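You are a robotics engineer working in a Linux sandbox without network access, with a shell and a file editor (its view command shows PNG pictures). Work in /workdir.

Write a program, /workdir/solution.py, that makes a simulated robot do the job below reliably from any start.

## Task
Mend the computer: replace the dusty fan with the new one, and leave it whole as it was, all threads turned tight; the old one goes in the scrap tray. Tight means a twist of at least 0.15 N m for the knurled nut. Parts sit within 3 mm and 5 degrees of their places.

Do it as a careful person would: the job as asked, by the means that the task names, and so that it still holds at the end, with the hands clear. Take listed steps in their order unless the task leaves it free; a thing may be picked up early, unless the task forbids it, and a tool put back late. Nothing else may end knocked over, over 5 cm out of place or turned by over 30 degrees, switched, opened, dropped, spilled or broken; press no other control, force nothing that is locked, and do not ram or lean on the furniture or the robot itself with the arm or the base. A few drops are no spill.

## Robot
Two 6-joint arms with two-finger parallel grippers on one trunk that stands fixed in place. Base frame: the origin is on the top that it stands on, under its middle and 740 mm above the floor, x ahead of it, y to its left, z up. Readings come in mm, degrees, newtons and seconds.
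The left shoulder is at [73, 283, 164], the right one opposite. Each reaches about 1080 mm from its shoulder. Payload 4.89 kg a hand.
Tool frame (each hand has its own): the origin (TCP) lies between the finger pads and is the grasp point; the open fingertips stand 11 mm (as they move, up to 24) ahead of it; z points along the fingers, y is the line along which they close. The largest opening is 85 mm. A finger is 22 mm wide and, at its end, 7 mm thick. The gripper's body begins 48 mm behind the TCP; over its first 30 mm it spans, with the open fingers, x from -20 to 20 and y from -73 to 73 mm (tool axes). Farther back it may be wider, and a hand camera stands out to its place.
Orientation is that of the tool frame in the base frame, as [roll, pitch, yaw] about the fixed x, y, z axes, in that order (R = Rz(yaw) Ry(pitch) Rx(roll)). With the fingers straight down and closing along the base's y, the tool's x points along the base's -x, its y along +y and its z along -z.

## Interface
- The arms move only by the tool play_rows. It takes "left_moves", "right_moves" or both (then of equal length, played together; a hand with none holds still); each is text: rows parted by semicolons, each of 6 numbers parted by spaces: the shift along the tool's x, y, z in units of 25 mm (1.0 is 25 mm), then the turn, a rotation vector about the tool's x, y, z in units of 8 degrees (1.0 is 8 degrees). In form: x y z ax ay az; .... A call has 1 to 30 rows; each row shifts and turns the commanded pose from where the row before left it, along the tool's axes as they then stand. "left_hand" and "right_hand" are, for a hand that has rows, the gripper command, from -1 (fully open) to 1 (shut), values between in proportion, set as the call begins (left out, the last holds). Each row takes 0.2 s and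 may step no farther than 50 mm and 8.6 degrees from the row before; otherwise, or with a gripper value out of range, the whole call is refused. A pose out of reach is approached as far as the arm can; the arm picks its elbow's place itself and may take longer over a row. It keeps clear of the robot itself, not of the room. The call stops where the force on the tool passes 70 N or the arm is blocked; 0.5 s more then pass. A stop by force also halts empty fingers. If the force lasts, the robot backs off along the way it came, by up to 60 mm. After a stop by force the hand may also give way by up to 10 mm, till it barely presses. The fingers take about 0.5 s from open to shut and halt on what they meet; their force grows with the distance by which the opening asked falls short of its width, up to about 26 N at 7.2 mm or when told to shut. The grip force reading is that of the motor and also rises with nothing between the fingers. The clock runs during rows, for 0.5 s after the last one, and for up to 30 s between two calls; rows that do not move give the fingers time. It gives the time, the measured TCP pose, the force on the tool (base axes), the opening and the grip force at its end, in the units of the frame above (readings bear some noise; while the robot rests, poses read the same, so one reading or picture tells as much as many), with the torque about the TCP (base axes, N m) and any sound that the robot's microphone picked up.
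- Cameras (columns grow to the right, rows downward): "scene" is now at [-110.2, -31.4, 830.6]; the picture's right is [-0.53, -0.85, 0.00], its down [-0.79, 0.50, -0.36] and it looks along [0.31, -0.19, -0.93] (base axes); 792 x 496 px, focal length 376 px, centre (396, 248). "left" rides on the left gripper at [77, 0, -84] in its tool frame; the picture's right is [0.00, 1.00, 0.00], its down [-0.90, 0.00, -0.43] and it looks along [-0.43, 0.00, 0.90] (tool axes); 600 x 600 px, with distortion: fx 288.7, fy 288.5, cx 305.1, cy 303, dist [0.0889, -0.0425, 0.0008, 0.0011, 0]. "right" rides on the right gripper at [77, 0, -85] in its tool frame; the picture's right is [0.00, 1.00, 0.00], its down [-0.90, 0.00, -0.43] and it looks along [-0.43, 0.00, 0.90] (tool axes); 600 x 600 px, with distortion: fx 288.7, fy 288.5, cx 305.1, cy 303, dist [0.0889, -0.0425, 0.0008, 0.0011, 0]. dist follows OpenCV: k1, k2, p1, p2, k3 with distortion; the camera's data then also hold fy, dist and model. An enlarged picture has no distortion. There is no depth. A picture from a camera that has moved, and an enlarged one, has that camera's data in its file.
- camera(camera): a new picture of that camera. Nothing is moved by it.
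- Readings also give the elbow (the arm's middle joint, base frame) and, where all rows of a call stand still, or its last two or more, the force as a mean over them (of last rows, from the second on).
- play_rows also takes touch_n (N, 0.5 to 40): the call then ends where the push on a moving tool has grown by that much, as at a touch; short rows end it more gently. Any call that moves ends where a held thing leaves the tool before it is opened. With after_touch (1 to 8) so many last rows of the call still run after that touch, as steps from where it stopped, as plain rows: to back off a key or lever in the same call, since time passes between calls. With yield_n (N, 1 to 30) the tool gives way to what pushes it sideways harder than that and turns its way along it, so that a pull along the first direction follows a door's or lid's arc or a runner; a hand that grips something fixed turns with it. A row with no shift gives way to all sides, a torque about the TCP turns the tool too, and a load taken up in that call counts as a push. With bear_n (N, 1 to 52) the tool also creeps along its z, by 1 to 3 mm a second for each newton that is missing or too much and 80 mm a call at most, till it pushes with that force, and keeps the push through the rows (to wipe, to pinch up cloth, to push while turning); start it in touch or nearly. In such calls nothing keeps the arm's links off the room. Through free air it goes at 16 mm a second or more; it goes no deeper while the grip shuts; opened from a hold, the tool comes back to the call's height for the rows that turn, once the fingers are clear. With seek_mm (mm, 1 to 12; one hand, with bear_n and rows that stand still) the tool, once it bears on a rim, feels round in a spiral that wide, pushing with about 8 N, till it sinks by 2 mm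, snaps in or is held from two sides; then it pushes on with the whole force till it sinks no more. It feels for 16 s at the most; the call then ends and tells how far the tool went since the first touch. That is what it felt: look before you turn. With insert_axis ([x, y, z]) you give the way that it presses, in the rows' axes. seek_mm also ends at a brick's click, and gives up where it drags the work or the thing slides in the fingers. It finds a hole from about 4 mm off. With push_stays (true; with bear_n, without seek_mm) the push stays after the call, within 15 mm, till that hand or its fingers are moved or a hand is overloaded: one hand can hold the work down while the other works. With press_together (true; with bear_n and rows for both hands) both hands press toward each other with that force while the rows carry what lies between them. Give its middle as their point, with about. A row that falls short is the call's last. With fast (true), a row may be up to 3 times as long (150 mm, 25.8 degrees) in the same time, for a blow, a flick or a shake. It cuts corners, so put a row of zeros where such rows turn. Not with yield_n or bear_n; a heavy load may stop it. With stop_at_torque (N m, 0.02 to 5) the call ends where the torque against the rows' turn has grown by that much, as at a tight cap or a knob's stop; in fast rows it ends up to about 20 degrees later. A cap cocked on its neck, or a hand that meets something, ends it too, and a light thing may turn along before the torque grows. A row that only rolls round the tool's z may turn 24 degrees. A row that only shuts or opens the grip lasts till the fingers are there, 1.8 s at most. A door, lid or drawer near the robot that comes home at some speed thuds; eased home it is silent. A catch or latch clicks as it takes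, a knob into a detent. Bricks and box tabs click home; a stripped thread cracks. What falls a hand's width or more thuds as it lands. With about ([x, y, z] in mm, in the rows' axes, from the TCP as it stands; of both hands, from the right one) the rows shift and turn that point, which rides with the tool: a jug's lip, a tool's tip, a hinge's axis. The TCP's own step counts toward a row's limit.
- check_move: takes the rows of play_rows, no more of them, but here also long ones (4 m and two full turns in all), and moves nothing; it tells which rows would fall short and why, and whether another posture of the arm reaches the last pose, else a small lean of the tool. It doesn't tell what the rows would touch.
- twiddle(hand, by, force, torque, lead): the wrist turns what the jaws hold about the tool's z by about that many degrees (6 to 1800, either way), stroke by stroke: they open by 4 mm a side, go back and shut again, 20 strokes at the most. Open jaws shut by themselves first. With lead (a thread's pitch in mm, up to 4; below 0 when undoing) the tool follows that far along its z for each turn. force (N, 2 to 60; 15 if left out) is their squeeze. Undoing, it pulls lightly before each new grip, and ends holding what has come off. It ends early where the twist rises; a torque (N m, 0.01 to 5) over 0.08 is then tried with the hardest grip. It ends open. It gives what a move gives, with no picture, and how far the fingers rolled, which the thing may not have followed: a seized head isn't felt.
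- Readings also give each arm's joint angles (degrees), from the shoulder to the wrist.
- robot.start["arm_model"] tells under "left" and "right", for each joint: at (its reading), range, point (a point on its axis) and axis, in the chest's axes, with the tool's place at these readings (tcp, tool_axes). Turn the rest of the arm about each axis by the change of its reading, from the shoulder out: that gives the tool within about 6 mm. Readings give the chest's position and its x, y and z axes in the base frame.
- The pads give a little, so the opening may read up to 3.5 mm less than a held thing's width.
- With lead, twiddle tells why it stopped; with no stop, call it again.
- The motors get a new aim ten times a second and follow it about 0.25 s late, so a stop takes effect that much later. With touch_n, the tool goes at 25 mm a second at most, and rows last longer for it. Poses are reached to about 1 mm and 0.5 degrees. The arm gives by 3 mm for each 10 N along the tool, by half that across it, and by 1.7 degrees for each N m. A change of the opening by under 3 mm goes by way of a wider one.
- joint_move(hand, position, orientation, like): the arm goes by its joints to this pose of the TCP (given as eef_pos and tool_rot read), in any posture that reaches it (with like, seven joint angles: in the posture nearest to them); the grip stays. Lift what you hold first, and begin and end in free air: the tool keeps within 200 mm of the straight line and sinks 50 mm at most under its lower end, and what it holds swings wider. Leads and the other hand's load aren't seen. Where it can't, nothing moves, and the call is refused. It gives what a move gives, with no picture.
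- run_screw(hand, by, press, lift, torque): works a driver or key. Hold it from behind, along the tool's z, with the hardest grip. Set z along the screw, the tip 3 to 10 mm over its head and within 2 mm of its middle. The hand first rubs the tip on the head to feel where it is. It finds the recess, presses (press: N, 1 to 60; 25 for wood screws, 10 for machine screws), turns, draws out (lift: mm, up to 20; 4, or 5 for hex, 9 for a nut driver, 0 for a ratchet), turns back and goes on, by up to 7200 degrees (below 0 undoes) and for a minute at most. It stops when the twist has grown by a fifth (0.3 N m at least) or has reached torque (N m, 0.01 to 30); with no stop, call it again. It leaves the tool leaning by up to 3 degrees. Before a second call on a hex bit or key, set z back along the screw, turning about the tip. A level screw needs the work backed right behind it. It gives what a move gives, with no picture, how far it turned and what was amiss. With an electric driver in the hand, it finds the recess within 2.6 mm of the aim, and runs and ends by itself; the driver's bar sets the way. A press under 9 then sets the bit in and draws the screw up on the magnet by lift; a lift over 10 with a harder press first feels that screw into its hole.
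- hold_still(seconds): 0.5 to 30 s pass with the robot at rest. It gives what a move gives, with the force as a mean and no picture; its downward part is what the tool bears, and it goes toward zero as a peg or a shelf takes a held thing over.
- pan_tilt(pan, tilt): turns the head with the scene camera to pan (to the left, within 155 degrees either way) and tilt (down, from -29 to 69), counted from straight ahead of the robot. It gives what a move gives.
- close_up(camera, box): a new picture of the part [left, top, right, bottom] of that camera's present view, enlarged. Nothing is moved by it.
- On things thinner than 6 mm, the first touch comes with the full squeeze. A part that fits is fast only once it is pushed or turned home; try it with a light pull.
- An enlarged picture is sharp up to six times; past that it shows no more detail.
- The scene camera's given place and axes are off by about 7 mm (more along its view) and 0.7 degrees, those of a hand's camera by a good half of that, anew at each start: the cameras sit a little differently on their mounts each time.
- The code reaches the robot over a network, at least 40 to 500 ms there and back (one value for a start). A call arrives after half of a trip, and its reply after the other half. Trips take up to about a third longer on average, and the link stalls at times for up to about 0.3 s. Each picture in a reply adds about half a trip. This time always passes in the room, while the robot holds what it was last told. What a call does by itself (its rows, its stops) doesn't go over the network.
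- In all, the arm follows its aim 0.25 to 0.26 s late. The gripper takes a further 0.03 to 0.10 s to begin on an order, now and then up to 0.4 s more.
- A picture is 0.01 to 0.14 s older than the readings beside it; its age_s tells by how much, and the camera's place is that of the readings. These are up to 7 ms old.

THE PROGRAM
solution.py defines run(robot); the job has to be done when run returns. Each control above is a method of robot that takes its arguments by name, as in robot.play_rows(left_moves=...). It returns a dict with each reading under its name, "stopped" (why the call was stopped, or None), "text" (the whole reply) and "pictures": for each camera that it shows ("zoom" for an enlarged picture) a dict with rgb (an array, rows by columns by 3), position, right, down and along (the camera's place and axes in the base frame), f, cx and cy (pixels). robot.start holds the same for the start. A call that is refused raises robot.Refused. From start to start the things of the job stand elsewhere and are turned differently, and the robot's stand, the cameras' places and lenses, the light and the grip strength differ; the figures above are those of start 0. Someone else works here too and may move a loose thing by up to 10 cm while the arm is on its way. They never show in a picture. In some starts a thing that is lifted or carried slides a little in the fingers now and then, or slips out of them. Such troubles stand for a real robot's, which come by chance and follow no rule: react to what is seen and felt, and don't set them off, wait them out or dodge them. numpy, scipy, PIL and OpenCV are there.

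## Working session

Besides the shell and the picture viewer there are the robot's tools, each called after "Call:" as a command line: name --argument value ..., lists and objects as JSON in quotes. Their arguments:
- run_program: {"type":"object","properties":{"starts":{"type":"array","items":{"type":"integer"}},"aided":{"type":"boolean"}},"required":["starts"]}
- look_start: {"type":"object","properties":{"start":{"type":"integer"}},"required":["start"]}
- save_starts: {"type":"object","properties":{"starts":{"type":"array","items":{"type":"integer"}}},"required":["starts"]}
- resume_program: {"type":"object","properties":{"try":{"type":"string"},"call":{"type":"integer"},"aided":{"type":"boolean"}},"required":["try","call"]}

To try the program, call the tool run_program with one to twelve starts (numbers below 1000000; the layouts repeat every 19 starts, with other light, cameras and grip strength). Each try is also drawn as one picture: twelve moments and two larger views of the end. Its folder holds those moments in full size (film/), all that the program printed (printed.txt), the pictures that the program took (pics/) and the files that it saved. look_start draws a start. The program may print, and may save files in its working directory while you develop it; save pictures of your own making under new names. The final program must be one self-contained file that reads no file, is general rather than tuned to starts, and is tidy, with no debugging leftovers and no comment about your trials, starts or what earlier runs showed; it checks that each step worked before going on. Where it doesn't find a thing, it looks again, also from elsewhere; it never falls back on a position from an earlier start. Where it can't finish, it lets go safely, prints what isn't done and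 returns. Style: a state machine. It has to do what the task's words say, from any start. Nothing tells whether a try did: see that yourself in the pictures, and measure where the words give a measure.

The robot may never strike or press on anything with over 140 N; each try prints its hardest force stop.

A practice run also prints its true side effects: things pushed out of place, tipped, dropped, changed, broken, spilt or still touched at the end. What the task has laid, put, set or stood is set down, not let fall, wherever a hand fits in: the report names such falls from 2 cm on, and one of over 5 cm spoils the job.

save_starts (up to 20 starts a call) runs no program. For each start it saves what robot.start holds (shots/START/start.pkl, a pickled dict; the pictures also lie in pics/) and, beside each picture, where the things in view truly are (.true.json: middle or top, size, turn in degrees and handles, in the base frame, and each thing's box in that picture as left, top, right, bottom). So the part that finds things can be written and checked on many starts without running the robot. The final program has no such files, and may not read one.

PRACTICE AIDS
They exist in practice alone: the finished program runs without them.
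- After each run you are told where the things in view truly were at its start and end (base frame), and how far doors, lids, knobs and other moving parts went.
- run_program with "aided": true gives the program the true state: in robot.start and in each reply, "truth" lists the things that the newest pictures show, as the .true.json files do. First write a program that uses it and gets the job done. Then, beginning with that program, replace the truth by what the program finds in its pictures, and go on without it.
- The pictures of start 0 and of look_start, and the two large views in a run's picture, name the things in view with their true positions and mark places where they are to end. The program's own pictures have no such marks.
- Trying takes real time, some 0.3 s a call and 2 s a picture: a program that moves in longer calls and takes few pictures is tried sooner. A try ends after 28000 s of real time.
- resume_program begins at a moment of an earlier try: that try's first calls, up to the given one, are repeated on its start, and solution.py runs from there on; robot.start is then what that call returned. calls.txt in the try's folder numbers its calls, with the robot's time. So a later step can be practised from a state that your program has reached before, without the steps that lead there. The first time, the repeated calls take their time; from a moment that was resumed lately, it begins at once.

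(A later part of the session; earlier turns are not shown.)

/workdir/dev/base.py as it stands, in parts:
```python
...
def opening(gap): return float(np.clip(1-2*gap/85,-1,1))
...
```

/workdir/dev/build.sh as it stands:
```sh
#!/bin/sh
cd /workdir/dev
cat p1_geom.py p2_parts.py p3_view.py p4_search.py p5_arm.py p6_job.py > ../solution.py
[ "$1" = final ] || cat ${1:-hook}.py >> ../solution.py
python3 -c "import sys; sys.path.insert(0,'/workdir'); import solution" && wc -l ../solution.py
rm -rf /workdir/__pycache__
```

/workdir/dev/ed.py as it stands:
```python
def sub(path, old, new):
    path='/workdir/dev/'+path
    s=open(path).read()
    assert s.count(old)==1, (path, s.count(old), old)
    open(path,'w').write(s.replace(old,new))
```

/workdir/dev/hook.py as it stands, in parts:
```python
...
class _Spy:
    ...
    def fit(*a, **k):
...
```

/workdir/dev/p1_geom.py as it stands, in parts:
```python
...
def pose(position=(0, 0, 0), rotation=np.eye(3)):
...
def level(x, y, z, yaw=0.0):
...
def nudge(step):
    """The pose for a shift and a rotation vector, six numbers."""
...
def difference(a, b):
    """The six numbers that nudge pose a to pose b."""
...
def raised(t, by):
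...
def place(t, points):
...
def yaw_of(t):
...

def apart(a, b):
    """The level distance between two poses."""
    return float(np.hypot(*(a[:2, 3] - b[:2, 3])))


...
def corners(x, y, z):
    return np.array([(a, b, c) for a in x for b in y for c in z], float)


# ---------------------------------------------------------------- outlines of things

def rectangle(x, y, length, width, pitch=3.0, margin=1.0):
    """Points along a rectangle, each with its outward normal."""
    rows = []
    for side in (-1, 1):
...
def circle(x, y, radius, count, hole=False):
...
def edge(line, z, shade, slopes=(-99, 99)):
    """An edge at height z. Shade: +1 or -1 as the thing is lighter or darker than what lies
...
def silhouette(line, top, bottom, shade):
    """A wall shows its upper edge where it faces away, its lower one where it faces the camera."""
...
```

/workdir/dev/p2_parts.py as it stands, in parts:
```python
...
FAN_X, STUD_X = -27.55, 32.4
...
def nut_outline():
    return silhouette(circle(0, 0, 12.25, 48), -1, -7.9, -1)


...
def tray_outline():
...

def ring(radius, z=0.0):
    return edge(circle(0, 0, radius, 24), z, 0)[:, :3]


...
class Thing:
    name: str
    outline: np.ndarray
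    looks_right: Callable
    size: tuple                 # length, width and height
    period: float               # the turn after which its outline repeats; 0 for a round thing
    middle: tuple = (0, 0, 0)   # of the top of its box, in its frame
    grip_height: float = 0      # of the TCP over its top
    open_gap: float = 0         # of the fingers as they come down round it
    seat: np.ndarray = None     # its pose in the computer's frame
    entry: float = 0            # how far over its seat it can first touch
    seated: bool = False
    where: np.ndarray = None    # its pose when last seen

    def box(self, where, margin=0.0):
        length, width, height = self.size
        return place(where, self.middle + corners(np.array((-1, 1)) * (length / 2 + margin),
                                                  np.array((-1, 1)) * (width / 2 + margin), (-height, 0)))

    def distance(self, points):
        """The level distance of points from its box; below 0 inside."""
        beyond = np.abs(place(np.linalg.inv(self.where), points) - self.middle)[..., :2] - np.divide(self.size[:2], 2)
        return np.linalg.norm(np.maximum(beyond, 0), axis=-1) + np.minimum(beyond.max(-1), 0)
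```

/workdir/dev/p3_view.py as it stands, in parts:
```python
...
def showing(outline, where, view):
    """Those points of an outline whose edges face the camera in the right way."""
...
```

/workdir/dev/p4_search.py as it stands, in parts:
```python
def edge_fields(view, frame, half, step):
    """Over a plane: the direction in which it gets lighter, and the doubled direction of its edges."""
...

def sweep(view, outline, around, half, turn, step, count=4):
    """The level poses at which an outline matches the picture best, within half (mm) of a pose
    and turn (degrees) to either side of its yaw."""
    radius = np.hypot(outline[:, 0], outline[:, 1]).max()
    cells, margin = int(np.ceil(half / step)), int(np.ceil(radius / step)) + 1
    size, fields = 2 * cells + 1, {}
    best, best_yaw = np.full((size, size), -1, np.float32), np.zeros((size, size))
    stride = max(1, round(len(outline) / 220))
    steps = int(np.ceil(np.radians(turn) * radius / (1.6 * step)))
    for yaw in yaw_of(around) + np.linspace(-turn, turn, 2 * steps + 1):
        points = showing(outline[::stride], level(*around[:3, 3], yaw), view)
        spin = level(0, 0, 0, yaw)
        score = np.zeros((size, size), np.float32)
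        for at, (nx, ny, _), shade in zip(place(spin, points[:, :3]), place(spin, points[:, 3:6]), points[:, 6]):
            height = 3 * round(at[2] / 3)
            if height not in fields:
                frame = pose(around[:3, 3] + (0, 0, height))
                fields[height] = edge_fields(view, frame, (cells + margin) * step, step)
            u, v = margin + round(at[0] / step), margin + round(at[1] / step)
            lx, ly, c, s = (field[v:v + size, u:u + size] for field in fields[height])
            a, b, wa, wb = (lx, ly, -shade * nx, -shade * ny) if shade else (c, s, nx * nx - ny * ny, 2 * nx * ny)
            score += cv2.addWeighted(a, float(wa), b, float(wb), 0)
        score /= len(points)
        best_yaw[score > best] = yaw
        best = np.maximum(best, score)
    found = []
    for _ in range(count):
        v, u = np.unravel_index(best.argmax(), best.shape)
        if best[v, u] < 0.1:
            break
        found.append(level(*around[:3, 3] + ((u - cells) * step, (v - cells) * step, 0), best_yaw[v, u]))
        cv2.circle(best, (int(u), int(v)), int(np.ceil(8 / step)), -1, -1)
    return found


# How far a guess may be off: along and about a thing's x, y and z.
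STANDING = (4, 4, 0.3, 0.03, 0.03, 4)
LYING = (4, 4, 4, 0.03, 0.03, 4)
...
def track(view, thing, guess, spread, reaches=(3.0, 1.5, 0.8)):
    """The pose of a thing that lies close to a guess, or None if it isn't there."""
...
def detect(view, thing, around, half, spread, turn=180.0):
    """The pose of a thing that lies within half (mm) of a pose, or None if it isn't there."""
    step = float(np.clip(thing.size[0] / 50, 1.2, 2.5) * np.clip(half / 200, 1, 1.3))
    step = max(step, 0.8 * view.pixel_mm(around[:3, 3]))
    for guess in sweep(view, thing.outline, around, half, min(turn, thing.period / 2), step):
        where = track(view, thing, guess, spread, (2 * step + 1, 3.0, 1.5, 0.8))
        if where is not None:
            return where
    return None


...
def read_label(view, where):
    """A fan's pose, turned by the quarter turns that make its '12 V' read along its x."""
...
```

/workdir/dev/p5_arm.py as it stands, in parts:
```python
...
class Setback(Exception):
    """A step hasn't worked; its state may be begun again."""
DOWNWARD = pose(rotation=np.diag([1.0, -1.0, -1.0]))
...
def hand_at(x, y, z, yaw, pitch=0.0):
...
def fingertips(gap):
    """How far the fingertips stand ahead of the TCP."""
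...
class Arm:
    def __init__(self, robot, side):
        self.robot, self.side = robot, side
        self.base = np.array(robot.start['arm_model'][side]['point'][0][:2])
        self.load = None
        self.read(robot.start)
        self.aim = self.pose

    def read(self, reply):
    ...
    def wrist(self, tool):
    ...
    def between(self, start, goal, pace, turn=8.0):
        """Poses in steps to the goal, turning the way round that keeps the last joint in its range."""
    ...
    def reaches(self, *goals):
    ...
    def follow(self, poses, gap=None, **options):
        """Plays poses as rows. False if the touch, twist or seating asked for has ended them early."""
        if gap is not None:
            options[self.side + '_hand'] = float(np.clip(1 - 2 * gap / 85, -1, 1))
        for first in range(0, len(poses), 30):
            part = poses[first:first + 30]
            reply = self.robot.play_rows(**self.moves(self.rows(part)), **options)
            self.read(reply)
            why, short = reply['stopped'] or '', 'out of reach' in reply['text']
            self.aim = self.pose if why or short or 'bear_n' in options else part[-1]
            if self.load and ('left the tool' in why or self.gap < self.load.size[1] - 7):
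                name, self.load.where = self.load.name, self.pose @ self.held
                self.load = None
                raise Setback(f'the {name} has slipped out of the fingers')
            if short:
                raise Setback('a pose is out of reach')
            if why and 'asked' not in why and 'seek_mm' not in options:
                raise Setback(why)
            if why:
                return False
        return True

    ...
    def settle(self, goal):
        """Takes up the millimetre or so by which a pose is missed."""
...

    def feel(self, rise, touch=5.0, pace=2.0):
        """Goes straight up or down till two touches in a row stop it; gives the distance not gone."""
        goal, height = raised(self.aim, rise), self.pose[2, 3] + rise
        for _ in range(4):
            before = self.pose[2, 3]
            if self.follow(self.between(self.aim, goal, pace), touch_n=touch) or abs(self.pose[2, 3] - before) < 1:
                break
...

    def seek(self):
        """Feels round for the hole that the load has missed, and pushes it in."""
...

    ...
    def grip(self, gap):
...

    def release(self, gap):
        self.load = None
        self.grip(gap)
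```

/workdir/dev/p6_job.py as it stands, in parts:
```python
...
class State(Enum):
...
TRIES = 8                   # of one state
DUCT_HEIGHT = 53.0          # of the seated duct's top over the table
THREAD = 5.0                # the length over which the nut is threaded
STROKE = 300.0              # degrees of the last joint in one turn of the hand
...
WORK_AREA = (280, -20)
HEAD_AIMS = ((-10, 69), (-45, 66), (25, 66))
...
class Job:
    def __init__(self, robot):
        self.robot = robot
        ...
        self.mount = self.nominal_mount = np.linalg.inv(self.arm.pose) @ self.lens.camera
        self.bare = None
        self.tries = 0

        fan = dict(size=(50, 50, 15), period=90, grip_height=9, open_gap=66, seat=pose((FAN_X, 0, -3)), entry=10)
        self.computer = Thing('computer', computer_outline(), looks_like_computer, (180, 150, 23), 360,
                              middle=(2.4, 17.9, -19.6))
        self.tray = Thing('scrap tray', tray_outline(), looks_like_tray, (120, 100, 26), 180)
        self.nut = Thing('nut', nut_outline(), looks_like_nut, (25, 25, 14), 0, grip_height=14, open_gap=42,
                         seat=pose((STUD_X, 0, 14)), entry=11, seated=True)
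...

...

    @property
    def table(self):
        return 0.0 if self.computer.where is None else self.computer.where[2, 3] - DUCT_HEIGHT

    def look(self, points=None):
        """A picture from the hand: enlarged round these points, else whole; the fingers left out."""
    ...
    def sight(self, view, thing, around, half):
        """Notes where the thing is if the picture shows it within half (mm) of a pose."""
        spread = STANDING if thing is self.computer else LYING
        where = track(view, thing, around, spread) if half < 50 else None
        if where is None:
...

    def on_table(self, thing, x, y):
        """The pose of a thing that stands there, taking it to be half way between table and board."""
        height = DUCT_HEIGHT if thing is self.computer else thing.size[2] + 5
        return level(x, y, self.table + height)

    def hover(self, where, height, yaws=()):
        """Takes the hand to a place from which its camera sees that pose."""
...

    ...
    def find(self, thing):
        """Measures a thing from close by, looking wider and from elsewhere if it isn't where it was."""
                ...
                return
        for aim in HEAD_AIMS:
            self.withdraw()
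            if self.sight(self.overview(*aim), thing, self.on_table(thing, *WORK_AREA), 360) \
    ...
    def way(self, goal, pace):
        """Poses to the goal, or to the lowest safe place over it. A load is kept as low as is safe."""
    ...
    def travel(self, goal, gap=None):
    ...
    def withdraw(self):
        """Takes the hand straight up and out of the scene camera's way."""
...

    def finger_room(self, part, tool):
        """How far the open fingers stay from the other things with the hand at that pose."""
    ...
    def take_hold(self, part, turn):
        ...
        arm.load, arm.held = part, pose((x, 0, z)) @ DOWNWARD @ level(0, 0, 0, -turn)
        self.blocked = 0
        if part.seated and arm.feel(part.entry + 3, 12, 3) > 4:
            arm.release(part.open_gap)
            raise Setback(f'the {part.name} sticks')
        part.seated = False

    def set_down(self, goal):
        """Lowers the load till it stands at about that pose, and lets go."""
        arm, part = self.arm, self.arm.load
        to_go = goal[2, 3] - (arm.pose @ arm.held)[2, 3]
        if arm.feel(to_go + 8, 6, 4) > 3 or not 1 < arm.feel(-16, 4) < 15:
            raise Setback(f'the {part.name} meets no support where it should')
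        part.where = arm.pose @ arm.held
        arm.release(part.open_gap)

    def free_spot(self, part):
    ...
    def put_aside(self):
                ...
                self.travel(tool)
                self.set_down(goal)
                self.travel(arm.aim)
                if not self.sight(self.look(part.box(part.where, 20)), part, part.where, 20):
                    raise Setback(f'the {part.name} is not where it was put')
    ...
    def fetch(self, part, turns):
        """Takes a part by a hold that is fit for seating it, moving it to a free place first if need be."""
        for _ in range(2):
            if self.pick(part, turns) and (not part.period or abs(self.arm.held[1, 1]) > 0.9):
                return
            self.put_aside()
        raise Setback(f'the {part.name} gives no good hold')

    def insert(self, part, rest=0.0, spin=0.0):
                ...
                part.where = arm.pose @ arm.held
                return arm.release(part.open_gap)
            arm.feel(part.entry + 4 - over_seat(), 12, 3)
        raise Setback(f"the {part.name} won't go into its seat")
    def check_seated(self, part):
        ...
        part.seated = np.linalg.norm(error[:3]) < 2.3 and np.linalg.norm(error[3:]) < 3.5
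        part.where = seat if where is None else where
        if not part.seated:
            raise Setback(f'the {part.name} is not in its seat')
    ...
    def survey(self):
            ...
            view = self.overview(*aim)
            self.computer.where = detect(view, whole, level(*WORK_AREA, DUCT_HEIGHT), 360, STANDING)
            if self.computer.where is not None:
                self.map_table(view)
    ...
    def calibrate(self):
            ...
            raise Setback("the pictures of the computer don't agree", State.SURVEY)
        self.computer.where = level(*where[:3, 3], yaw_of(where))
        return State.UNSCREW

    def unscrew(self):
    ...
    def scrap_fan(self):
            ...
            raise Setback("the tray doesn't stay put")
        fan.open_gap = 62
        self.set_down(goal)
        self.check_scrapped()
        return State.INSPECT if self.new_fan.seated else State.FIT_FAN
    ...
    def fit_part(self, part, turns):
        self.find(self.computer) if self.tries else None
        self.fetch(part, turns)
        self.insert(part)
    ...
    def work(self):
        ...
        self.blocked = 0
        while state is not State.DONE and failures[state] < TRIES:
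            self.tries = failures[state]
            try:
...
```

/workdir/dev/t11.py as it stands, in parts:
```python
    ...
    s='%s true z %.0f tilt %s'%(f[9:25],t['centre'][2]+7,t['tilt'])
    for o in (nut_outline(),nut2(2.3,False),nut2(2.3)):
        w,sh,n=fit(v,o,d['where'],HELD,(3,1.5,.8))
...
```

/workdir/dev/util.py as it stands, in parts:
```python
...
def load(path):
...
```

View /tmp/m.png

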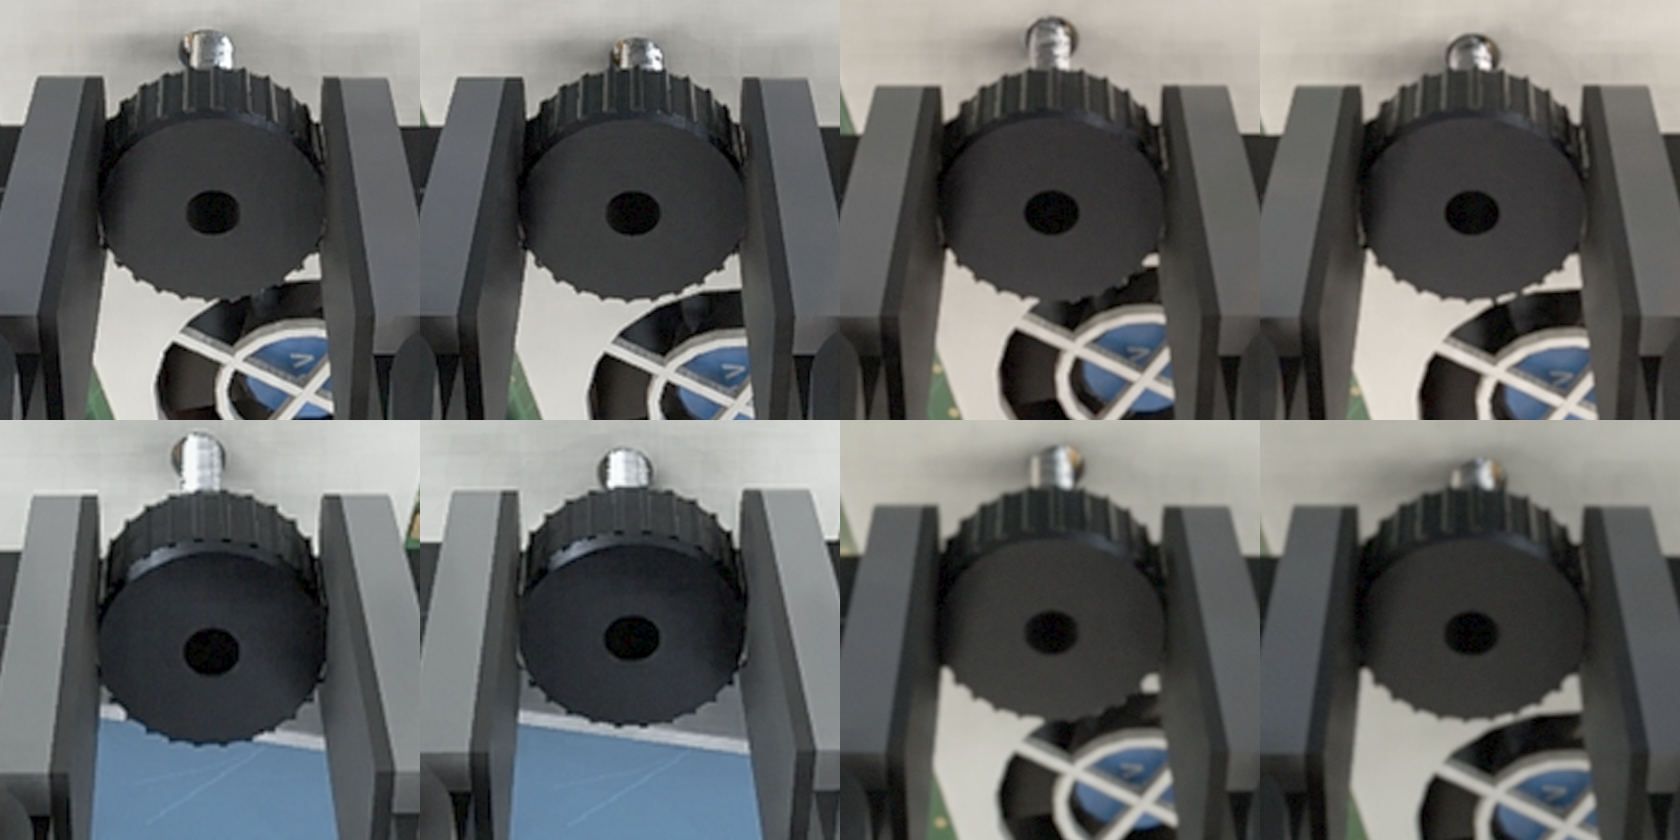

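```bash
cd /workdir; sed -i 's/for o in (nut_outline(),nut2(2.3,False),nut2(2.3)):/for o in (nut_outline(),nut2(2.9,False),nut2(2.9)):/' dev/t11.py; python3 dev/t11.py
```

```text
start11/view_239 true z 83 tilt 2 | z 82.9 tilt 2.0 sh 0.88 [ -0.1 -13.1   2.1] | z 83.6 tilt 0.7 sh 0.91 [  0.2 -12.4   0.8] | z 83.6 tilt 0.4 sh 0.93 [  0.2 -12.4   0.5]
start11/view_243 true z 84 tilt 2 | z 83.4 tilt 1.2 sh 1.00 [ -0.2 -13.2   2.6] | z 84.1 tilt 0.7 sh 1.00 [  0.2 -12.5   0.8] | z 84.3 tilt 1.1 sh 1.00 [  0.2 -12.3   0.4]
start12/view_311 true z 86 tilt 0 | z 85.7 tilt 1.5 sh 0.81 [  0.2 -14.2   1.5] | z 86.4 tilt 0.3 sh 0.86 [  0.5 -13.5  -0.3] | z 86.4 tilt 0.2 sh 0.87 [  0.5 -13.5  -0.2]
start12/view_318 true z 82 tilt 0 | z 81.7 tilt 1.2 sh 1.00 [  0.1 -14.2   1.5] | z 82.3 tilt 0.5 sh 1.00 [  0.4 -13.6  -0.1] | z 82.3 tilt 0.4 sh 1.00 [  0.4 -13.6   0. ]
start13/view_197 true z 86 tilt 0 | z 84.8 tilt 2.0 sh 1.00 [ -1.2 -14.    1.9] | z 85.5 tilt 0.6 sh 1.00 [ -0.8 -13.3   0.4] | z 85.7 tilt 0.3 sh 0.98 [ -0.7 -13.1  -0.3]
start13/view_201 true z 82 tilt 1 | z 81.7 tilt 0.8 sh 1.00 [ -1.2 -13.9   1.6] | z 82.2 tilt 0.1 sh 1.00 [ -0.9 -13.4   0.7] | z 82.4 tilt 1.0 sh 0.98 [ -0.8 -13.2  -0.2]
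start14/view_198 true z 86 tilt 0 | z 85.3 tilt 1.6 sh 0.81 [  0.1 -14.5   1.7] | z 85.9 tilt 0.2 sh 0.86 [  0.5 -13.9   0.3] | z 86.0 tilt 0.1 sh 0.89 [  0.5 -13.8   0. ]
start14/view_202 true z 84 tilt 1 | z 82.2 tilt 1.3 sh 1.00 [ -0.  -14.8   2.4] | z 83.0 tilt 0.5 sh 1.00 [  0.4 -14.    0.6] | z 83.2 tilt 0.8 sh 0.98 [  0.5 -13.9   0.3]
start15/view_190 true z 89 tilt 3 | z 88.0 tilt 1.4 sh 1.00 [  0.  -12.6   1.1] | z 88.6 tilt 0.2 sh 1.00 [  0.3 -12.   -0.4] | z 89.0 tilt 0.9 sh 1.00 [  0.5 -11.6  -1.1]
start15/view_196 true z 82 tilt 4 | z 80.4 tilt 1.1 sh 1.00 [ -0.3 -13.3   2.3] | z 81.6 tilt 1.6 sh 1.00 [  0.2 -12.2  -0.3] | z 81.8 tilt 2.3 sh 0.98 [  0.3 -11.9  -1. ]
start18/view_232 true z 88 tilt 1 | z 87.2 tilt 1.7 sh 0.91 [ -0.1 -13.1   1.5] | z 87.7 tilt 0.5 sh 0.93 [  0.2 -12.6   0.4] | z 87.8 tilt 0.3 sh 0.94 [  0.2 -12.5  -0.1]
start18/view_240 true z 81 tilt 1 | z 80.2 tilt 0.7 sh 1.00 [ -0.2 -13.2   1.7] | z 80.7 tilt 0.7 sh 1.00 [  0.1 -12.7   0.5] | z 80.8 tilt 0.9 sh 0.98 [  0.1 -12.6   0.2]
```

```bash
cd /workdir/dev; cp -r /workdir/dev /workdir/dev_backup1; python3 - <<'E'
from ed import sub
sub('p2_parts.py', '''    return silhouette(circle(0, 0, 12.25, 48), -1, -7.9, -1)
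''', '''    return np.vstack([silhouette(circle(0, 0, 12.25, 48), -1, -7.9, -1), edge(circle(0, 0, 11.4, 24), 0, 0, (0.15, 99)),
                      edge(circle(0, 0, 2.9, 12, hole=True), 0, 0)])
''')
sub('p2_parts.py', '''    grip_height: float = 0      # of the TCP over its top
''', '''    stands: float = 0           # the height of its frame over the table, if it is never lifted
    grip_height: float = 0      # of the TCP over its top
''')
sub('p5_arm.py', '''        self.load = None
        self.read(robot.start)
''', '''        self.load = self.held = None    # the thing in the fingers, and its pose in the tool's frame
        self.read(robot.start)
''')
sub('p6_job.py', '''        self.bare = None
        self.tries = 0
''', '''        self.table, self.bare = 0.0, None
        self.blocked = 0
''')
sub('p6_job.py', '''                              middle=(2.4, 17.9, -19.6))
        self.tray = Thing('scrap tray', tray_outline(), looks_like_tray, (120, 100, 26), 180)
''', '''                              middle=(2.4, 17.9, -19.6), stands=53)
        self.tray = Thing('scrap tray', tray_outline(), looks_like_tray, (120, 100, 26), 180, stands=26)
''')
sub('p6_job.py', '''    @property
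    def table(self):
        return 0.0 if self.computer.where is None else self.computer.where[2, 3] - DUCT_HEIGHT

''', '')
sub('p6_job.py', '''DUCT_HEIGHT = 53.0          # of the seated duct's top over the table
''', '')
sub('p6_job.py', '''        spread = STANDING if thing is self.computer else LYING
''', '''        spread = STANDING if thing.stands else LYING
        if thing.stands:
            around = level(*around[:2, 3], self.table + thing.stands, yaw_of(around))
''')
sub('p6_job.py', '''        height = DUCT_HEIGHT if thing is self.computer else thing.size[2] + 5
        return level(x, y, self.table + height)
''', '''        return level(x, y, self.table + (thing.stands or thing.size[2] + 5))
''')
sub('p6_job.py', '''            self.computer.where = detect(view, whole, level(*WORK_AREA, DUCT_HEIGHT), 360, STANDING)
''', '''            self.computer.where = detect(view, whole, self.on_table(self.computer, *WORK_AREA), 360, STANDING)
''')
sub('p6_job.py', '''        self.computer.where = level(*where[:3, 3], yaw_of(where))
''', '''        self.computer.where = level(*where[:3, 3], yaw_of(where))
        self.table = where[2, 3] - self.computer.stands
''')
sub('p6_job.py', '''    def set_down(self, goal):
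        """Lowers the load till it stands at about that pose, and lets go."""
        arm, part = self.arm, self.arm.load
        to_go = goal[2, 3] - (arm.pose @ arm.held)[2, 3]
        if arm.feel(to_go + 8, 6, 4) > 3 or not 1 < arm.feel(-16, 4) < 15:
            raise Setback(f'the {part.name} meets no support where it should')
        part.where = arm.pose @ arm.held
        arm.release(part.open_gap)
''', '''    def set_down(self, goal, gap):
        """Lowers the load till it stands at about that pose, and opens the fingers to that gap."""
        arm, part = self.arm, self.arm.load
        to_go = goal[2, 3] - (arm.pose @ arm.held)[2, 3]
        if arm.feel(to_go + 13, 6, 4) > 3 or not 1 < arm.feel(-26, 4) < 25:
            raise Setback(f'the {part.name} meets no support where it should')
        part.where = arm.pose @ arm.held
        arm.release(gap)
''')
sub('p6_job.py', '''                self.set_down(goal)
                self.travel(arm.aim)
''', '''                self.set_down(goal, part.open_gap)
                self.travel(arm.aim)
''')
sub('p6_job.py', '''        fan.open_gap = 62
        self.set_down(goal)
''', '''        self.set_down(goal, 62)
''')
sub('p6_job.py', '''        self.find(self.computer) if self.tries else None
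''', '')
sub('p6_job.py', '''        self.blocked = 0
        while state is not State.DONE and failures[state] < TRIES:
            self.tries = failures[state]
''', '''        while state is not State.DONE and failures[state] < TRIES:
''')
E
grep -n "tries\|DUCT_HEIGHT" p*.py; ./build.sh; grep -n "see_with_load" p6_job.py
```

```text
1287 ../solution.py
139:    def see_with_load(self, target):
347:            self.see_with_load(self.computer)
353:            self.see_with_load(self.computer)
526:            self.see_with_load(tray)
```

```bash
cd /workdir/dev; python3 - <<'E'
from ed import sub
# ---- sweep in any plane
sub('p4_search.py', open('p4_search.py').read().split('def sweep')[1].split('# How far a guess')[0], '''(view, outline, around, half, turn, step, count=4):
    """Where an outline matches the picture best, as scores with poses: in the xy plane of a pose,
    within half (mm) of it and turn (degrees) to either side."""
    radius = np.hypot(outline[:, 0], outline[:, 1]).max()
    cells, margin = int(np.ceil(half / step)), int(np.ceil(radius / step)) + 1
    size, fields = 2 * cells + 1, {}
    best, best_yaw = np.full((size, size), -1, np.float32), np.zeros((size, size))
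    stride = max(1, round(len(outline) / 220))
    steps = int(np.ceil(np.radians(turn) * radius / (1.6 * step)))
    for yaw in np.linspace(-turn, turn, 2 * steps + 1):
        spin = level(0, 0, 0, yaw)
        points = showing(outline[::stride], around @ spin, view)
        score = np.zeros((size, size), np.float32)
        for at, (nx, ny, _), shade in zip(place(spin, points[:, :3]), place(spin, points[:, 3:6]), points[:, 6]):
            height = 3 * round(at[2] / 3)
            if height not in fields:
                fields[height] = edge_fields(view, around @ pose((0, 0, height)), (cells + margin) * step, step)
            u, v = margin + round(at[0] / step), margin + round(at[1] / step)
            lx, ly, c, s = (field[v:v + size, u:u + size] for field in fields[height])
            a, b, wa, wb = (lx, ly, -shade * nx, -shade * ny) if shade else (c, s, nx * nx - ny * ny, 2 * nx * ny)
            score += cv2.addWeighted(a, float(wa), b, float(wb), 0)
        score /= len(points)
        best_yaw[score > best] = yaw
        best = np.maximum(best, score)
    found = []
    for _ in range(count):
        v, u = np.unravel_index(best.argmax(), best.shape)
        if best[v, u] < 0.1:
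            break
        found.append((best[v, u], around @ level((u - cells) * step, (v - cells) * step, 0, best_yaw[v, u])))
        cv2.circle(best, (int(u), int(v)), int(np.ceil(8 / step)), -1, -1)
    return found


''')
sub('p4_search.py', '''    for guess in sweep(view''', '''    for _, guess in sweep(view''')
E
sed -n 1,20p ../dev/t5.py; grep -n "sweep\|detect" t*.py | head
```

```text
import sys,glob,time,pickle; sys.path.insert(0,'dev')
from util import *
import vis
from vis import *
vis.DEBUG=True
def shift(o,p): o=o.copy(); o[:,:3]+=p; return o
O=np.vstack([computer_outline(),duct_outline()[:-24],shift(nut_outline(),(STUD_X,0,13.8))])
for s in map(int,sys.argv[1:]):
    v=View(load(f'shots/{s}/pics/000_scene.png'))
    T={t['name']:t for t in json.load(open(f'shots/{s}/pics/000_scene.true.json'))['things'] if 'centre' in t}
    for name,o,z,turn,step,c,half in (('air duct',O,53,180,3,(280,0),330),('fan',fan_outline(-1),22,45,2,(250,-50),300),('scrap tray',tray_outline(),26,90,3,(250,-100),330)):
        t=time.time()
        print(s,name,T.get(name,{}).get('centre'),T.get(name,{}).get('yaw'))
        cs=sweep(v,o,level(*c,z,0),half,turn,step,3)
        print('     t=%.1f'%(time.time()-t),[ (w[:2,3].round().tolist(),round(yaw_of(w)),round(float(sp),2)) for w,sp,n in [fit(v,o,k,[5,5,1,.2,.2,5],(4,3)) for k in cs]])
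t5.py:14:        cs=sweep(v,o,level(*c,z,0),half,turn,step,3)
t7.py:11:    j.computer.where=detect(v, whole, level(*WORK_AREA, DUCT_HEIGHT), 360, STANDING)
```

```bash
cd /workdir/dev; sed -n 14,85p p4_search.py; diff <(cat ../dev_backup1/p6_job.py) p6_job.py | head -80
```

```text
    return [cv2.GaussianBlur(field, (0, 0), 0.5) for field in fields]


def sweep(view, outline, around, half, turn, step, count=4):
    """Where an outline matches the picture best, as scores with poses: in the xy plane of a pose,
    within half (mm) of it and turn (degrees) to either side."""
    radius = np.hypot(outline[:, 0], outline[:, 1]).max()
    cells, margin = int(np.ceil(half / step)), int(np.ceil(radius / step)) + 1
    size, fields = 2 * cells + 1, {}
    best, best_yaw = np.full((size, size), -1, np.float32), np.zeros((size, size))
    stride = max(1, round(len(outline) / 220))
    steps = int(np.ceil(np.radians(turn) * radius / (1.6 * step)))
    for yaw in np.linspace(-turn, turn, 2 * steps + 1):
        spin = level(0, 0, 0, yaw)
        points = showing(outline[::stride], around @ spin, view)
        score = np.zeros((size, size), np.float32)
        for at, (nx, ny, _), shade in zip(place(spin, points[:, :3]), place(spin, points[:, 3:6]), points[:, 6]):
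            height = 3 * round(at[2] / 3)
            if height not in fields:
                fields[height] = edge_fields(view, around @ pose((0, 0, height)), (cells + margin) * step, step)
            u, v = margin + round(at[0] / step), margin + round(at[1] / step)
            lx, ly, c, s = (field[v:v + size, u:u + size] for field in fields[height])
            a, b, wa, wb = (lx, ly, -shade * nx, -shade * ny) if shade else (c, s, nx * nx - ny * ny, 2 * nx * ny)
            score += cv2.addWeighted(a, float(wa), b, float(wb), 0)
        score /= len(points)
        best_yaw[score > best] = yaw
        best = np.maximum(best, score)
    found = []
    for _ in range(count):
        v, u = np.unravel_index(best.argmax(), best.shape)
        if best[v, u] < 0.1:
            break
        found.append((best[v, u], around @ level((u - cells) * step, (v - cells) * step, 0, best_yaw[v, u])))
        cv2.circle(best, (int(u), int(v)), int(np.ceil(8 / step)), -1, -1)
    return found


# How far a guess may be off: along and about a thing's x, y and z.
STANDING = (4, 4, 0.3, 0.03, 0.03, 4)
LYING = (4, 4, 4, 0.03, 0.03, 4)
HELD = (3, 0.3, 2, 0.2, 3, 0.7)
FREE = (6, 6, 6, 3, 3, 4)
LEAST_SHARE = 0.55


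def track(view, thing, guess, spread, reaches=(3.0, 1.5, 0.8)):
    """The pose of a thing that lies close to a guess, or None if it isn't there."""
    where, share, in_view = fit(view, thing.outline, guess, spread, reaches)
    enough = in_view > 0.25 * len(showing(thing.outline, where, view))
    return where if share > LEAST_SHARE and enough and thing.looks_right(view, where) else None


def detect(view, thing, around, half, spread, turn=180.0):
    """The pose of a thing that lies within half (mm) of a pose, or None if it isn't there."""
    step = float(np.clip(thing.size[0] / 50, 1.2, 2.5) * np.clip(half / 200, 1, 1.3))
    step = max(step, 0.8 * view.pixel_mm(around[:3, 3]))
    for _, guess in sweep(view, thing.outline, around, half, min(turn, thing.period / 2), step):
        where = track(view, thing, guess, spread, (2 * step + 1, 3.0, 1.5, 0.8))
        if where is not None:
            return where
    return None


LABEL_STROKES = ([(-4.3, 0.9), (-3.4, 1.4), (-3.4, -1.4)], [(-4.3, -1.4), (-2.6, -1.4)],
                 [(-2.0, 0.8), (-1.6, 1.35), (-0.8, 1.35), (-0.4, 0.7), (-2.0, -1.4), (-0.3, -1.4)],
                 [(1.9, 1.5), (3.1, -1.5), (4.3, 1.5)])


def read_label(view, where):
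    """A fan's pose, turned by the quarter turns that make its '12 V' read along its x."""
    drawn = np.zeros((101, 101), np.uint8)
    cv2.polylines(drawn, [np.round(np.array(line) * 10 + 50).astype(np.int32) for line in LABEL_STROKES],
22d21
< DUCT_HEIGHT = 53.0          # of the seated duct's top over the table
40,41c39,40
<         self.bare = None
<         self.tries = 0
---
>         self.table, self.bare = 0.0, None
>         self.blocked = 0
45,46c44,45
<                               middle=(2.4, 17.9, -19.6))
<         self.tray = Thing('scrap tray', tray_outline(), looks_like_tray, (120, 100, 26), 180)
---
>                               middle=(2.4, 17.9, -19.6), stands=53)
>         self.tray = Thing('scrap tray', tray_outline(), looks_like_tray, (120, 100, 26), 180, stands=26)
57,60d55
<     @property
<     def table(self):
<         return 0.0 if self.computer.where is None else self.computer.where[2, 3] - DUCT_HEIGHT
< 
88c83,85
<         spread = STANDING if thing is self.computer else LYING
---
>         spread = STANDING if thing.stands else LYING
>         if thing.stands:
>             around = level(*around[:2, 3], self.table + thing.stands, yaw_of(around))
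98,99c95
<         height = DUCT_HEIGHT if thing is self.computer else thing.size[2] + 5
<         return level(x, y, self.table + height)
---
>         return level(x, y, self.table + (thing.stands or thing.size[2] + 5))
296,297c292,293
<     def set_down(self, goal):
<         """Lowers the load till it stands at about that pose, and lets go."""
---
>     def set_down(self, goal, gap):
>         """Lowers the load till it stands at about that pose, and opens the fingers to that gap."""
300c296
<         if arm.feel(to_go + 8, 6, 4) > 3 or not 1 < arm.feel(-16, 4) < 15:
---
>         if arm.feel(to_go + 13, 6, 4) > 3 or not 1 < arm.feel(-26, 4) < 25:
303c299
<         arm.release(part.open_gap)
---
>         arm.release(gap)
324c320
<                 self.set_down(goal)
---
>                 self.set_down(goal, part.open_gap)
458c454
<             self.computer.where = detect(view, whole, level(*WORK_AREA, DUCT_HEIGHT), 360, STANDING)
---
>             self.computer.where = detect(view, whole, self.on_table(self.computer, *WORK_AREA), 360, STANDING)
489a486
>         self.table = where[2, 3] - self.computer.stands
534,535c531
<         fan.open_gap = 62
<         self.set_down(goal)
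---
>         self.set_down(goal, 62)
548d543
<         self.find(self.computer) if self.tries else None
622d616
<         self.blocked = 0
624d617
<             self.tries = failures[state]
```

```bash
cd /workdir/dev; python3 - <<'E'
from ed import sub
# ---------------- parts
s=open('p2_parts.py').read()
old=s[s.index("    seated: bool = False"):]
sub('p2_parts.py', old, '''    blocks: tuple = ()          # its solid parts: x, y, length, width and top; its box if none are given
    seated: bool = False
    fallen: bool = False        # whether it may lean or lie on something
    where: np.ndarray = None    # its pose when last seen

    def box(self, where, margin=0.0):
        length, width, height = self.size
        return place(where, self.middle + corners(np.array((-1, 1)) * (length / 2 + margin),
                                                  np.array((-1, 1)) * (width / 2 + margin), (-height, 0)))

    def distance(self, points):
        """The level distance of points from its box; below 0 inside."""
        return outside(place(np.linalg.inv(self.where), points), *self.middle[:2], *self.size[:2])

    def clearance(self, where, points):
        """How far points stay beside or over its solid parts with the thing at that pose."""
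        local = place(np.linalg.inv(where), points)
        return min(np.maximum(outside(local, *block), local[:, 2] - top).min()
                   for *block, top in self.blocks or [(0, 0, *self.size[:2], 0)])
''')
sub('p2_parts.py', '''def ring(radius, z=0.0):''', '''def walls(x, y, length, width, top):
    return (*((x + side * (length - 3) / 2, y, 3, width, top) for side in (-1, 1)),
            *((x, y + side * (width - 3) / 2, length, 3, top) for side in (-1, 1)))


COMPUTER_BLOCKS = (*walls(2.4, 17.9, 180, 150, -19.6), (2.4, 17.9, 180, 150, -32), (-32.5, 61, 68, 28, -26),
                   (44.4, 78.9, 60, 20, -20.3), (77.2, -26, 8, 30, -23.6), (FAN_X, 0, 50, 50, -18),
                   (STUD_X, 0, 10, 10, 11))


def ring(radius, z=0.0):''')
sub('p1_geom.py', '''    return np.array([(a, b, c) for a in x for b in y for c in z], float)
''', '''    return np.array([(a, b, c) for a in x for b in y for c in z], float)


def outside(points, x, y, length, width):
    """The level distance of points from a rectangle; below 0 inside."""
    beyond = np.abs(points[..., :2] - (x, y)) - (length / 2, width / 2)
    return np.linalg.norm(np.maximum(beyond, 0), axis=-1) + np.minimum(beyond.max(-1), 0)
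''')
sub('p1_geom.py', '''def apart(a, b):''', '''def levelled(t):
    return level(*t[:3, 3], yaw_of(t))


def apart(a, b):''')
# ---------------- search
sub('p4_search.py', '''LABEL_STROKES =''', '''def detect_fallen(view, thing, around, half, heights):
    """The pose of a thing within half (mm) of a pose that may lean and lie at any of these heights."""
    leans = [(0, 0)] + [angle * line[2:] for angle, count in ((13, 6), (27, 12)) for line in circle(0, 0, 1, count)]
    step = float(np.clip(thing.size[0] / 36, 1.2, 3))
    guesses = [guess for z in heights for lean in leans
               for guess in sweep(view, thing.outline, nudge((*around[:2, 3], z, *lean, 0)), half,
                                  thing.period / 2, step, 2)]
    fits = [fit(view, thing.outline, guess, FALLEN, (2 * step + 1, 3.0, 1.5, 0.8))
            for _, guess in sorted(guesses, key=lambda guess: -guess[0])[:24]]
    for guess, _, _ in sorted(fits, key=lambda result: -result[1] * np.sqrt(result[2]))[:8]:
        where = track(view, thing, guess, FALLEN)
        if where is not None:
            return where
    return None


LABEL_STROKES =''')
sub('p4_search.py', '''FREE = (6, 6, 6, 3, 3, 4)
''', '''FREE = (6, 6, 6, 3, 3, 4)
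FALLEN = (8, 8, 10, 8, 8, 8)
''')
# ---------------- arm
sub('p5_arm.py', '''                name, self.load.where = self.load.name, self.pose @ self.held
                self.load = None
                raise Setback(f'the {name} has slipped out of the fingers')
''', '''                part, self.load = self.load, None
                part.where, part.fallen = self.pose @ self.held, True
                raise Setback(f'the {part.name} has slipped out of the fingers')
''')
s=open('p5_arm.py').read()
old=s[s.index("    def feel(self"):s.index("    def seek(self")]
sub('p5_arm.py', old, '''    def feel(self, shift, touch=5.0, pace=2.0):
        """Goes straight by a shift, or up or down by a number, till two touches in a row stop it.
        Gives the distance not gone."""
        shift = np.array((0, 0, shift) if np.isscalar(shift) else shift)
        goal, end = pose(shift) @ self.aim, self.pose[:3, 3] + shift
        for _ in range(4):
            before = self.pose[:3, 3]
            if self.follow(self.between(self.aim, goal, pace), touch_n=touch) \\
                    or np.linalg.norm(self.pose[:3, 3] - before) < 1:
                break
        return float((end - self.pose[:3, 3]) @ shift / max(np.linalg.norm(shift), 1e-6))

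''')
# ---------------- job
sub('p6_job.py', '''middle=(2.4, 17.9, -19.6), stands=53)''', '''middle=(2.4, 17.9, -19.6), stands=53, blocks=COMPUTER_BLOCKS)''')
sub('p6_job.py', '''(120, 100, 26), 180, stands=26)''', '''(120, 100, 26), 180, stands=26,
                          blocks=walls(0, 0, 119, 99, 0))''')
sub('p6_job.py', '''        self.blocked = 0

        fan''', '''        self.barred = []        # turns of the hand at which the fingers have met something beside a part

        fan''')
s=open('p6_job.py').read()
old=s[s.index("        spread = STANDING if thing.stands"):s.index("        if where is not None:\n            thing.where = where")]
sub('p6_job.py', old, '''        spread = STANDING if thing.stands else FALLEN if thing.fallen else LYING
        if thing.stands:
            around = raised(around, self.table + thing.stands - around[2, 3])
        if not thing.fallen:
            around = levelled(around)
        where = track(view, thing, around, spread) if half < 50 else None
        if where is None:
            where = detect(view, thing, around, half, spread)
''')
s=open('p6_job.py').read()
old=s[s.index("    def hover(self"):s.index("        for aim in HEAD_AIMS:\n            self.withdraw()")]
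sub('p6_job.py', old, '''    def hover(self, where, height, turn=0, back=0):
        """Takes the hand to a place from which its camera sees that pose."""
        x, y, z = where[:3, 3]
        for more in (0, 30):
            for yaw in (yaw_of(self.arm.aim) + turn, 180, 90, 45, 135, 225, 270):
                goal = hand_at(x, y, z + height + more, yaw) @ pose((back + more, 0, 0))
                if self.arm.reaches(*self.way(goal, pace=150)):
                    return self.travel(goal, gap=85)
        raise Setback('no place to look from is in reach')

    def seen_close(self, thing):
        self.hover(thing.where, 50 + thing.size[0] / 4)
        view = self.look(thing.box(thing.where, 35))
        if not self.sight(view, thing, thing.where, 35):
            return False
        if thing is self.new_fan:
            thing.where = read_label(view, thing.where)
        return True

    def seen_fallen(self, part, last):
        """Looks from three sides for a part that has come to lie anyhow near a pose."""
        around = self.on_table(part, *last[:2, 3])
        heights = self.table + part.size[2] + np.arange(0, 70, 14)
        part.fallen = True
        for turn in (0, 120, 120):
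            self.hover(around, 135, turn, back=-40)
            view = self.look(part.box(raised(around, 25), 70))
            where = detect_fallen(view, part, around, 60, heights)
            if where is not None:
                part.where = where
                if self.seen_close(part):
                    return True
        return False

    def find(self, thing):
        """Measures a thing from close by, looking wider and from elsewhere if it isn't where it was."""
        last, fallen = thing.where, thing.fallen
        if last is not None:
            if self.seen_fallen(thing, last) if fallen else self.seen_close(thing):
                return
            self.hover(last, 150)
            around = self.on_table(thing, *last[:2, 3])
            if self.sight(self.look(), thing, around, 140) and self.seen_close(thing):
                return
            if not fallen and not thing.stands and self.seen_fallen(thing, last):
                return
''')
s=open('p6_job.py').read()
old=s[s.index("    def finger_room(self"):s.index("    def set_down(self")]
sub('p6_job.py', old, '''    def finger_room(self, part, tool, gap):
        """How far the fingertips stay from the table and the other things with the hand at that pose."""
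        across = np.linspace(part.size[1] / 2 + 1, gap / 2 + 10, 5)
        tips = place(tool, corners(np.linspace(-11, 11, 6), np.r_[across, -across], (fingertips(gap),)))
        rooms = [thing.clearance(self.computer.where @ thing.seat if thing.seated else thing.where, tips)
                 for thing in self.things if thing is not part and (thing.seated or thing.where is not None)]
        return min(*rooms, tips[:, 2].min() - self.table + 1)

    def choose_grasp(self, part, turns):
        """The hand's pose in the part's frame and its opening. The plain grasp is deep and in the middle."""
        along = 0 if part.seated else (part.size[0] - self.nut.size[0]) / 3
        options = []
        for turn, shift, lift in corners(turns, {0, -along, along}, (0,) if part.seated else (0, 4)):
            grasp = level(0, 0, part.grip_height + lift, turn) @ DOWNWARD @ pose((shift, 0, 0))
            swing = abs(self.arm.wrist(part.where @ grasp) - self.arm.wrist(self.arm.aim))
            for gap in (part.open_gap, part.size[1] + 7):
                room = 3 if part.seated else min(self.finger_room(part, part.where @ grasp, gap), 3)
                demerit = (self.barred.count(turn % 180), -round(room), bool(shift or lift),
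                           part is self.new_fan and turn % 180 > 0, -gap, swing)
                options.append((demerit, turn, grasp, gap))
        for _, turn, grasp, gap in sorted(options, key=lambda option: option[0]):
            if self.arm.reaches(*self.way(part.where @ grasp, pace=150), part.where @ grasp):
                return turn, grasp, gap
        raise Setback(f'the {part.name} is out of reach')

    def pick(self, part, turns):
        """Takes a part by one of these turns of the hand."""
        arm = self.arm
        if part.seated:
            self.find(self.computer)
            part.where = self.computer.where @ part.seat
        else:
            self.find(part)
        turn, grasp, gap = self.choose_grasp(part, turns)

        def tool_at(back):
            return part.where @ grasp @ pose((0, 0, -back))

        def look_again():
            expected = part.where
            if not self.sight(self.look(part.box(expected, 20)), part, expected, 20) \\
                    or np.any(np.abs(difference(expected, part.where)) > (6, 6, 6, 10, 10, 10)):
                raise Setback(f'the {part.name} has moved')

        depth = fingertips(gap) - grasp[2, 3] + 5
        self.travel(tool_at(depth), gap)
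        if arm.feel(tool_at(depth)[2, 3] - arm.pose[2, 3], 6, 5) > 3:
            self.barred.append(turn % 180)
            raise Setback(f'something is in the way over the {part.name}')
        look_again()
        arm.settle(tool_at(depth))
        short = arm.feel(tool_at(0)[:3, 3] - tool_at(depth)[:3, 3], 6)
        look_again()
        if short > 2.5:
            self.barred.append(turn % 180)
            if short > depth - 7 or len(self.barred) < 2:
                raise Setback(f'the fingers find no room beside the {part.name}')
        arm.settle(tool_at(short + 1 if short > 2.5 else 0))
        arm.grip(0)
        if abs(arm.gap - part.size[1]) > 3.5:
            raise Setback(f'the fingers have missed the {part.name}')
        self.take_hold(part, turn)

    def take_hold(self, part, turn):
        """Notes the part as held, squared up by the fingers, and lifts it off what it stands on."""
        arm = self.arm
        x, _, z = place(np.linalg.inv(arm.pose), part.where[:3, 3])
        arm.load, arm.held = part, pose((x, 0, z)) @ DOWNWARD @ level(0, 0, 0, -turn)
        guarded, part.seated, self.barred = part.seated or part.fallen, False, []
        if guarded and arm.feel(part.entry + 3, 12, 3) > 4:
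            part.fallen = True
            arm.release(part.open_gap)
            raise Setback(f'the {part.name} sticks')

''')
sub('p6_job.py', '''        part.where = arm.pose @ arm.held
        arm.release(gap)
''', '''        arm.release(gap)
''')
sub('p6_job.py', '''                part.where = arm.pose @ arm.held
                return arm.release(part.open_gap)
''', '''                return arm.release(part.open_gap)
''')
sub('p5_arm.py', '''    def release(self, gap):
        self.load = None
''', '''    def release(self, gap):
        self.load.where, self.load.fallen = self.pose @ self.held, False
        self.load = None
''')
sub('p6_job.py', '''            part.fallen = True
            arm.release(part.open_gap)
            raise Setback(f'the {part.name} sticks')
''', '''            arm.release(part.open_gap)
            part.fallen = True
            raise Setback(f'the {part.name} sticks')
''')
sub('p6_job.py', '''        for _ in range(2):
            if self.pick(part, turns) and (not part.period or abs(self.arm.held[1, 1]) > 0.9):
                return
            self.put_aside()
''', '''        self.find(self.computer)
        for _ in range(3):
            self.pick(part, turns)
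            x, _, z = self.arm.held[:3, 3]
            square = not part.period or abs(self.arm.held[1, 1]) > 0.9
            if square and abs(x) < 4 and z < part.grip_height + 2.5 and not part.fallen:
                return
            self.put_aside()
''')
sub('p6_job.py', '''        part.where = seat if where is None else where
''', '''        part.where, part.fallen = seat if where is None else where, not part.seated
''')
E
grep -n "self.blocked\|hover(" p6_job.py; sed -n '/def lowest/,/def travel/p' p6_job.py; ./build.sh
```

```text
100:    def hover(self, where, height, turn=0, back=0):
111:        self.hover(thing.where, 50 + thing.size[0] / 4)
125:            self.hover(around, 135, turn, back=-40)
140:            self.hover(last, 150)
153:            self.hover(around, 220)
    def lowest(self, tool):
        """The lowest height at which the TCP may pass there, with its load if it has one."""
        arm = self.arm
        under = fingertips(0) + 12
        if arm.load:
            under = max(fingertips(arm.gap), -arm.load.box(pose(rotation=arm.aim[:3, :3]) @ arm.held)[:, 2].min())
        to_case = self.computer.distance(tool[:3, 3])
        inside = np.abs(place(np.linalg.inv(self.computer.where), tool[:3, 3])[:2]) - (57, 29)
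        to_duct = np.linalg.norm(np.maximum(inside, 0))
        return self.table + under + max(33, 42 - max(0, to_case - 70), 72 - max(0, to_duct - 70))

    def way(self, goal, pace):
        """Poses to the goal, or to the lowest safe place over it. A load is kept as low as is safe."""
        def lifted(tool, exactly=False):
            by = self.lowest(tool) - tool[2, 3]
            return raised(tool, by if exactly or by > 0 else 0)

        arm, start = self.arm, lifted(self.arm.aim)
        across = arm.between(start, lifted(goal), pace, 8 if pace < 50 else 45)
        if arm.load:
            start = lifted(start, exactly=True)
        return arm.between(arm.aim, start, pace / 2) + [lifted(tool, bool(arm.load)) for tool in across]

    def travel(self, goal, gap=None):
1357 ../solution.py
```

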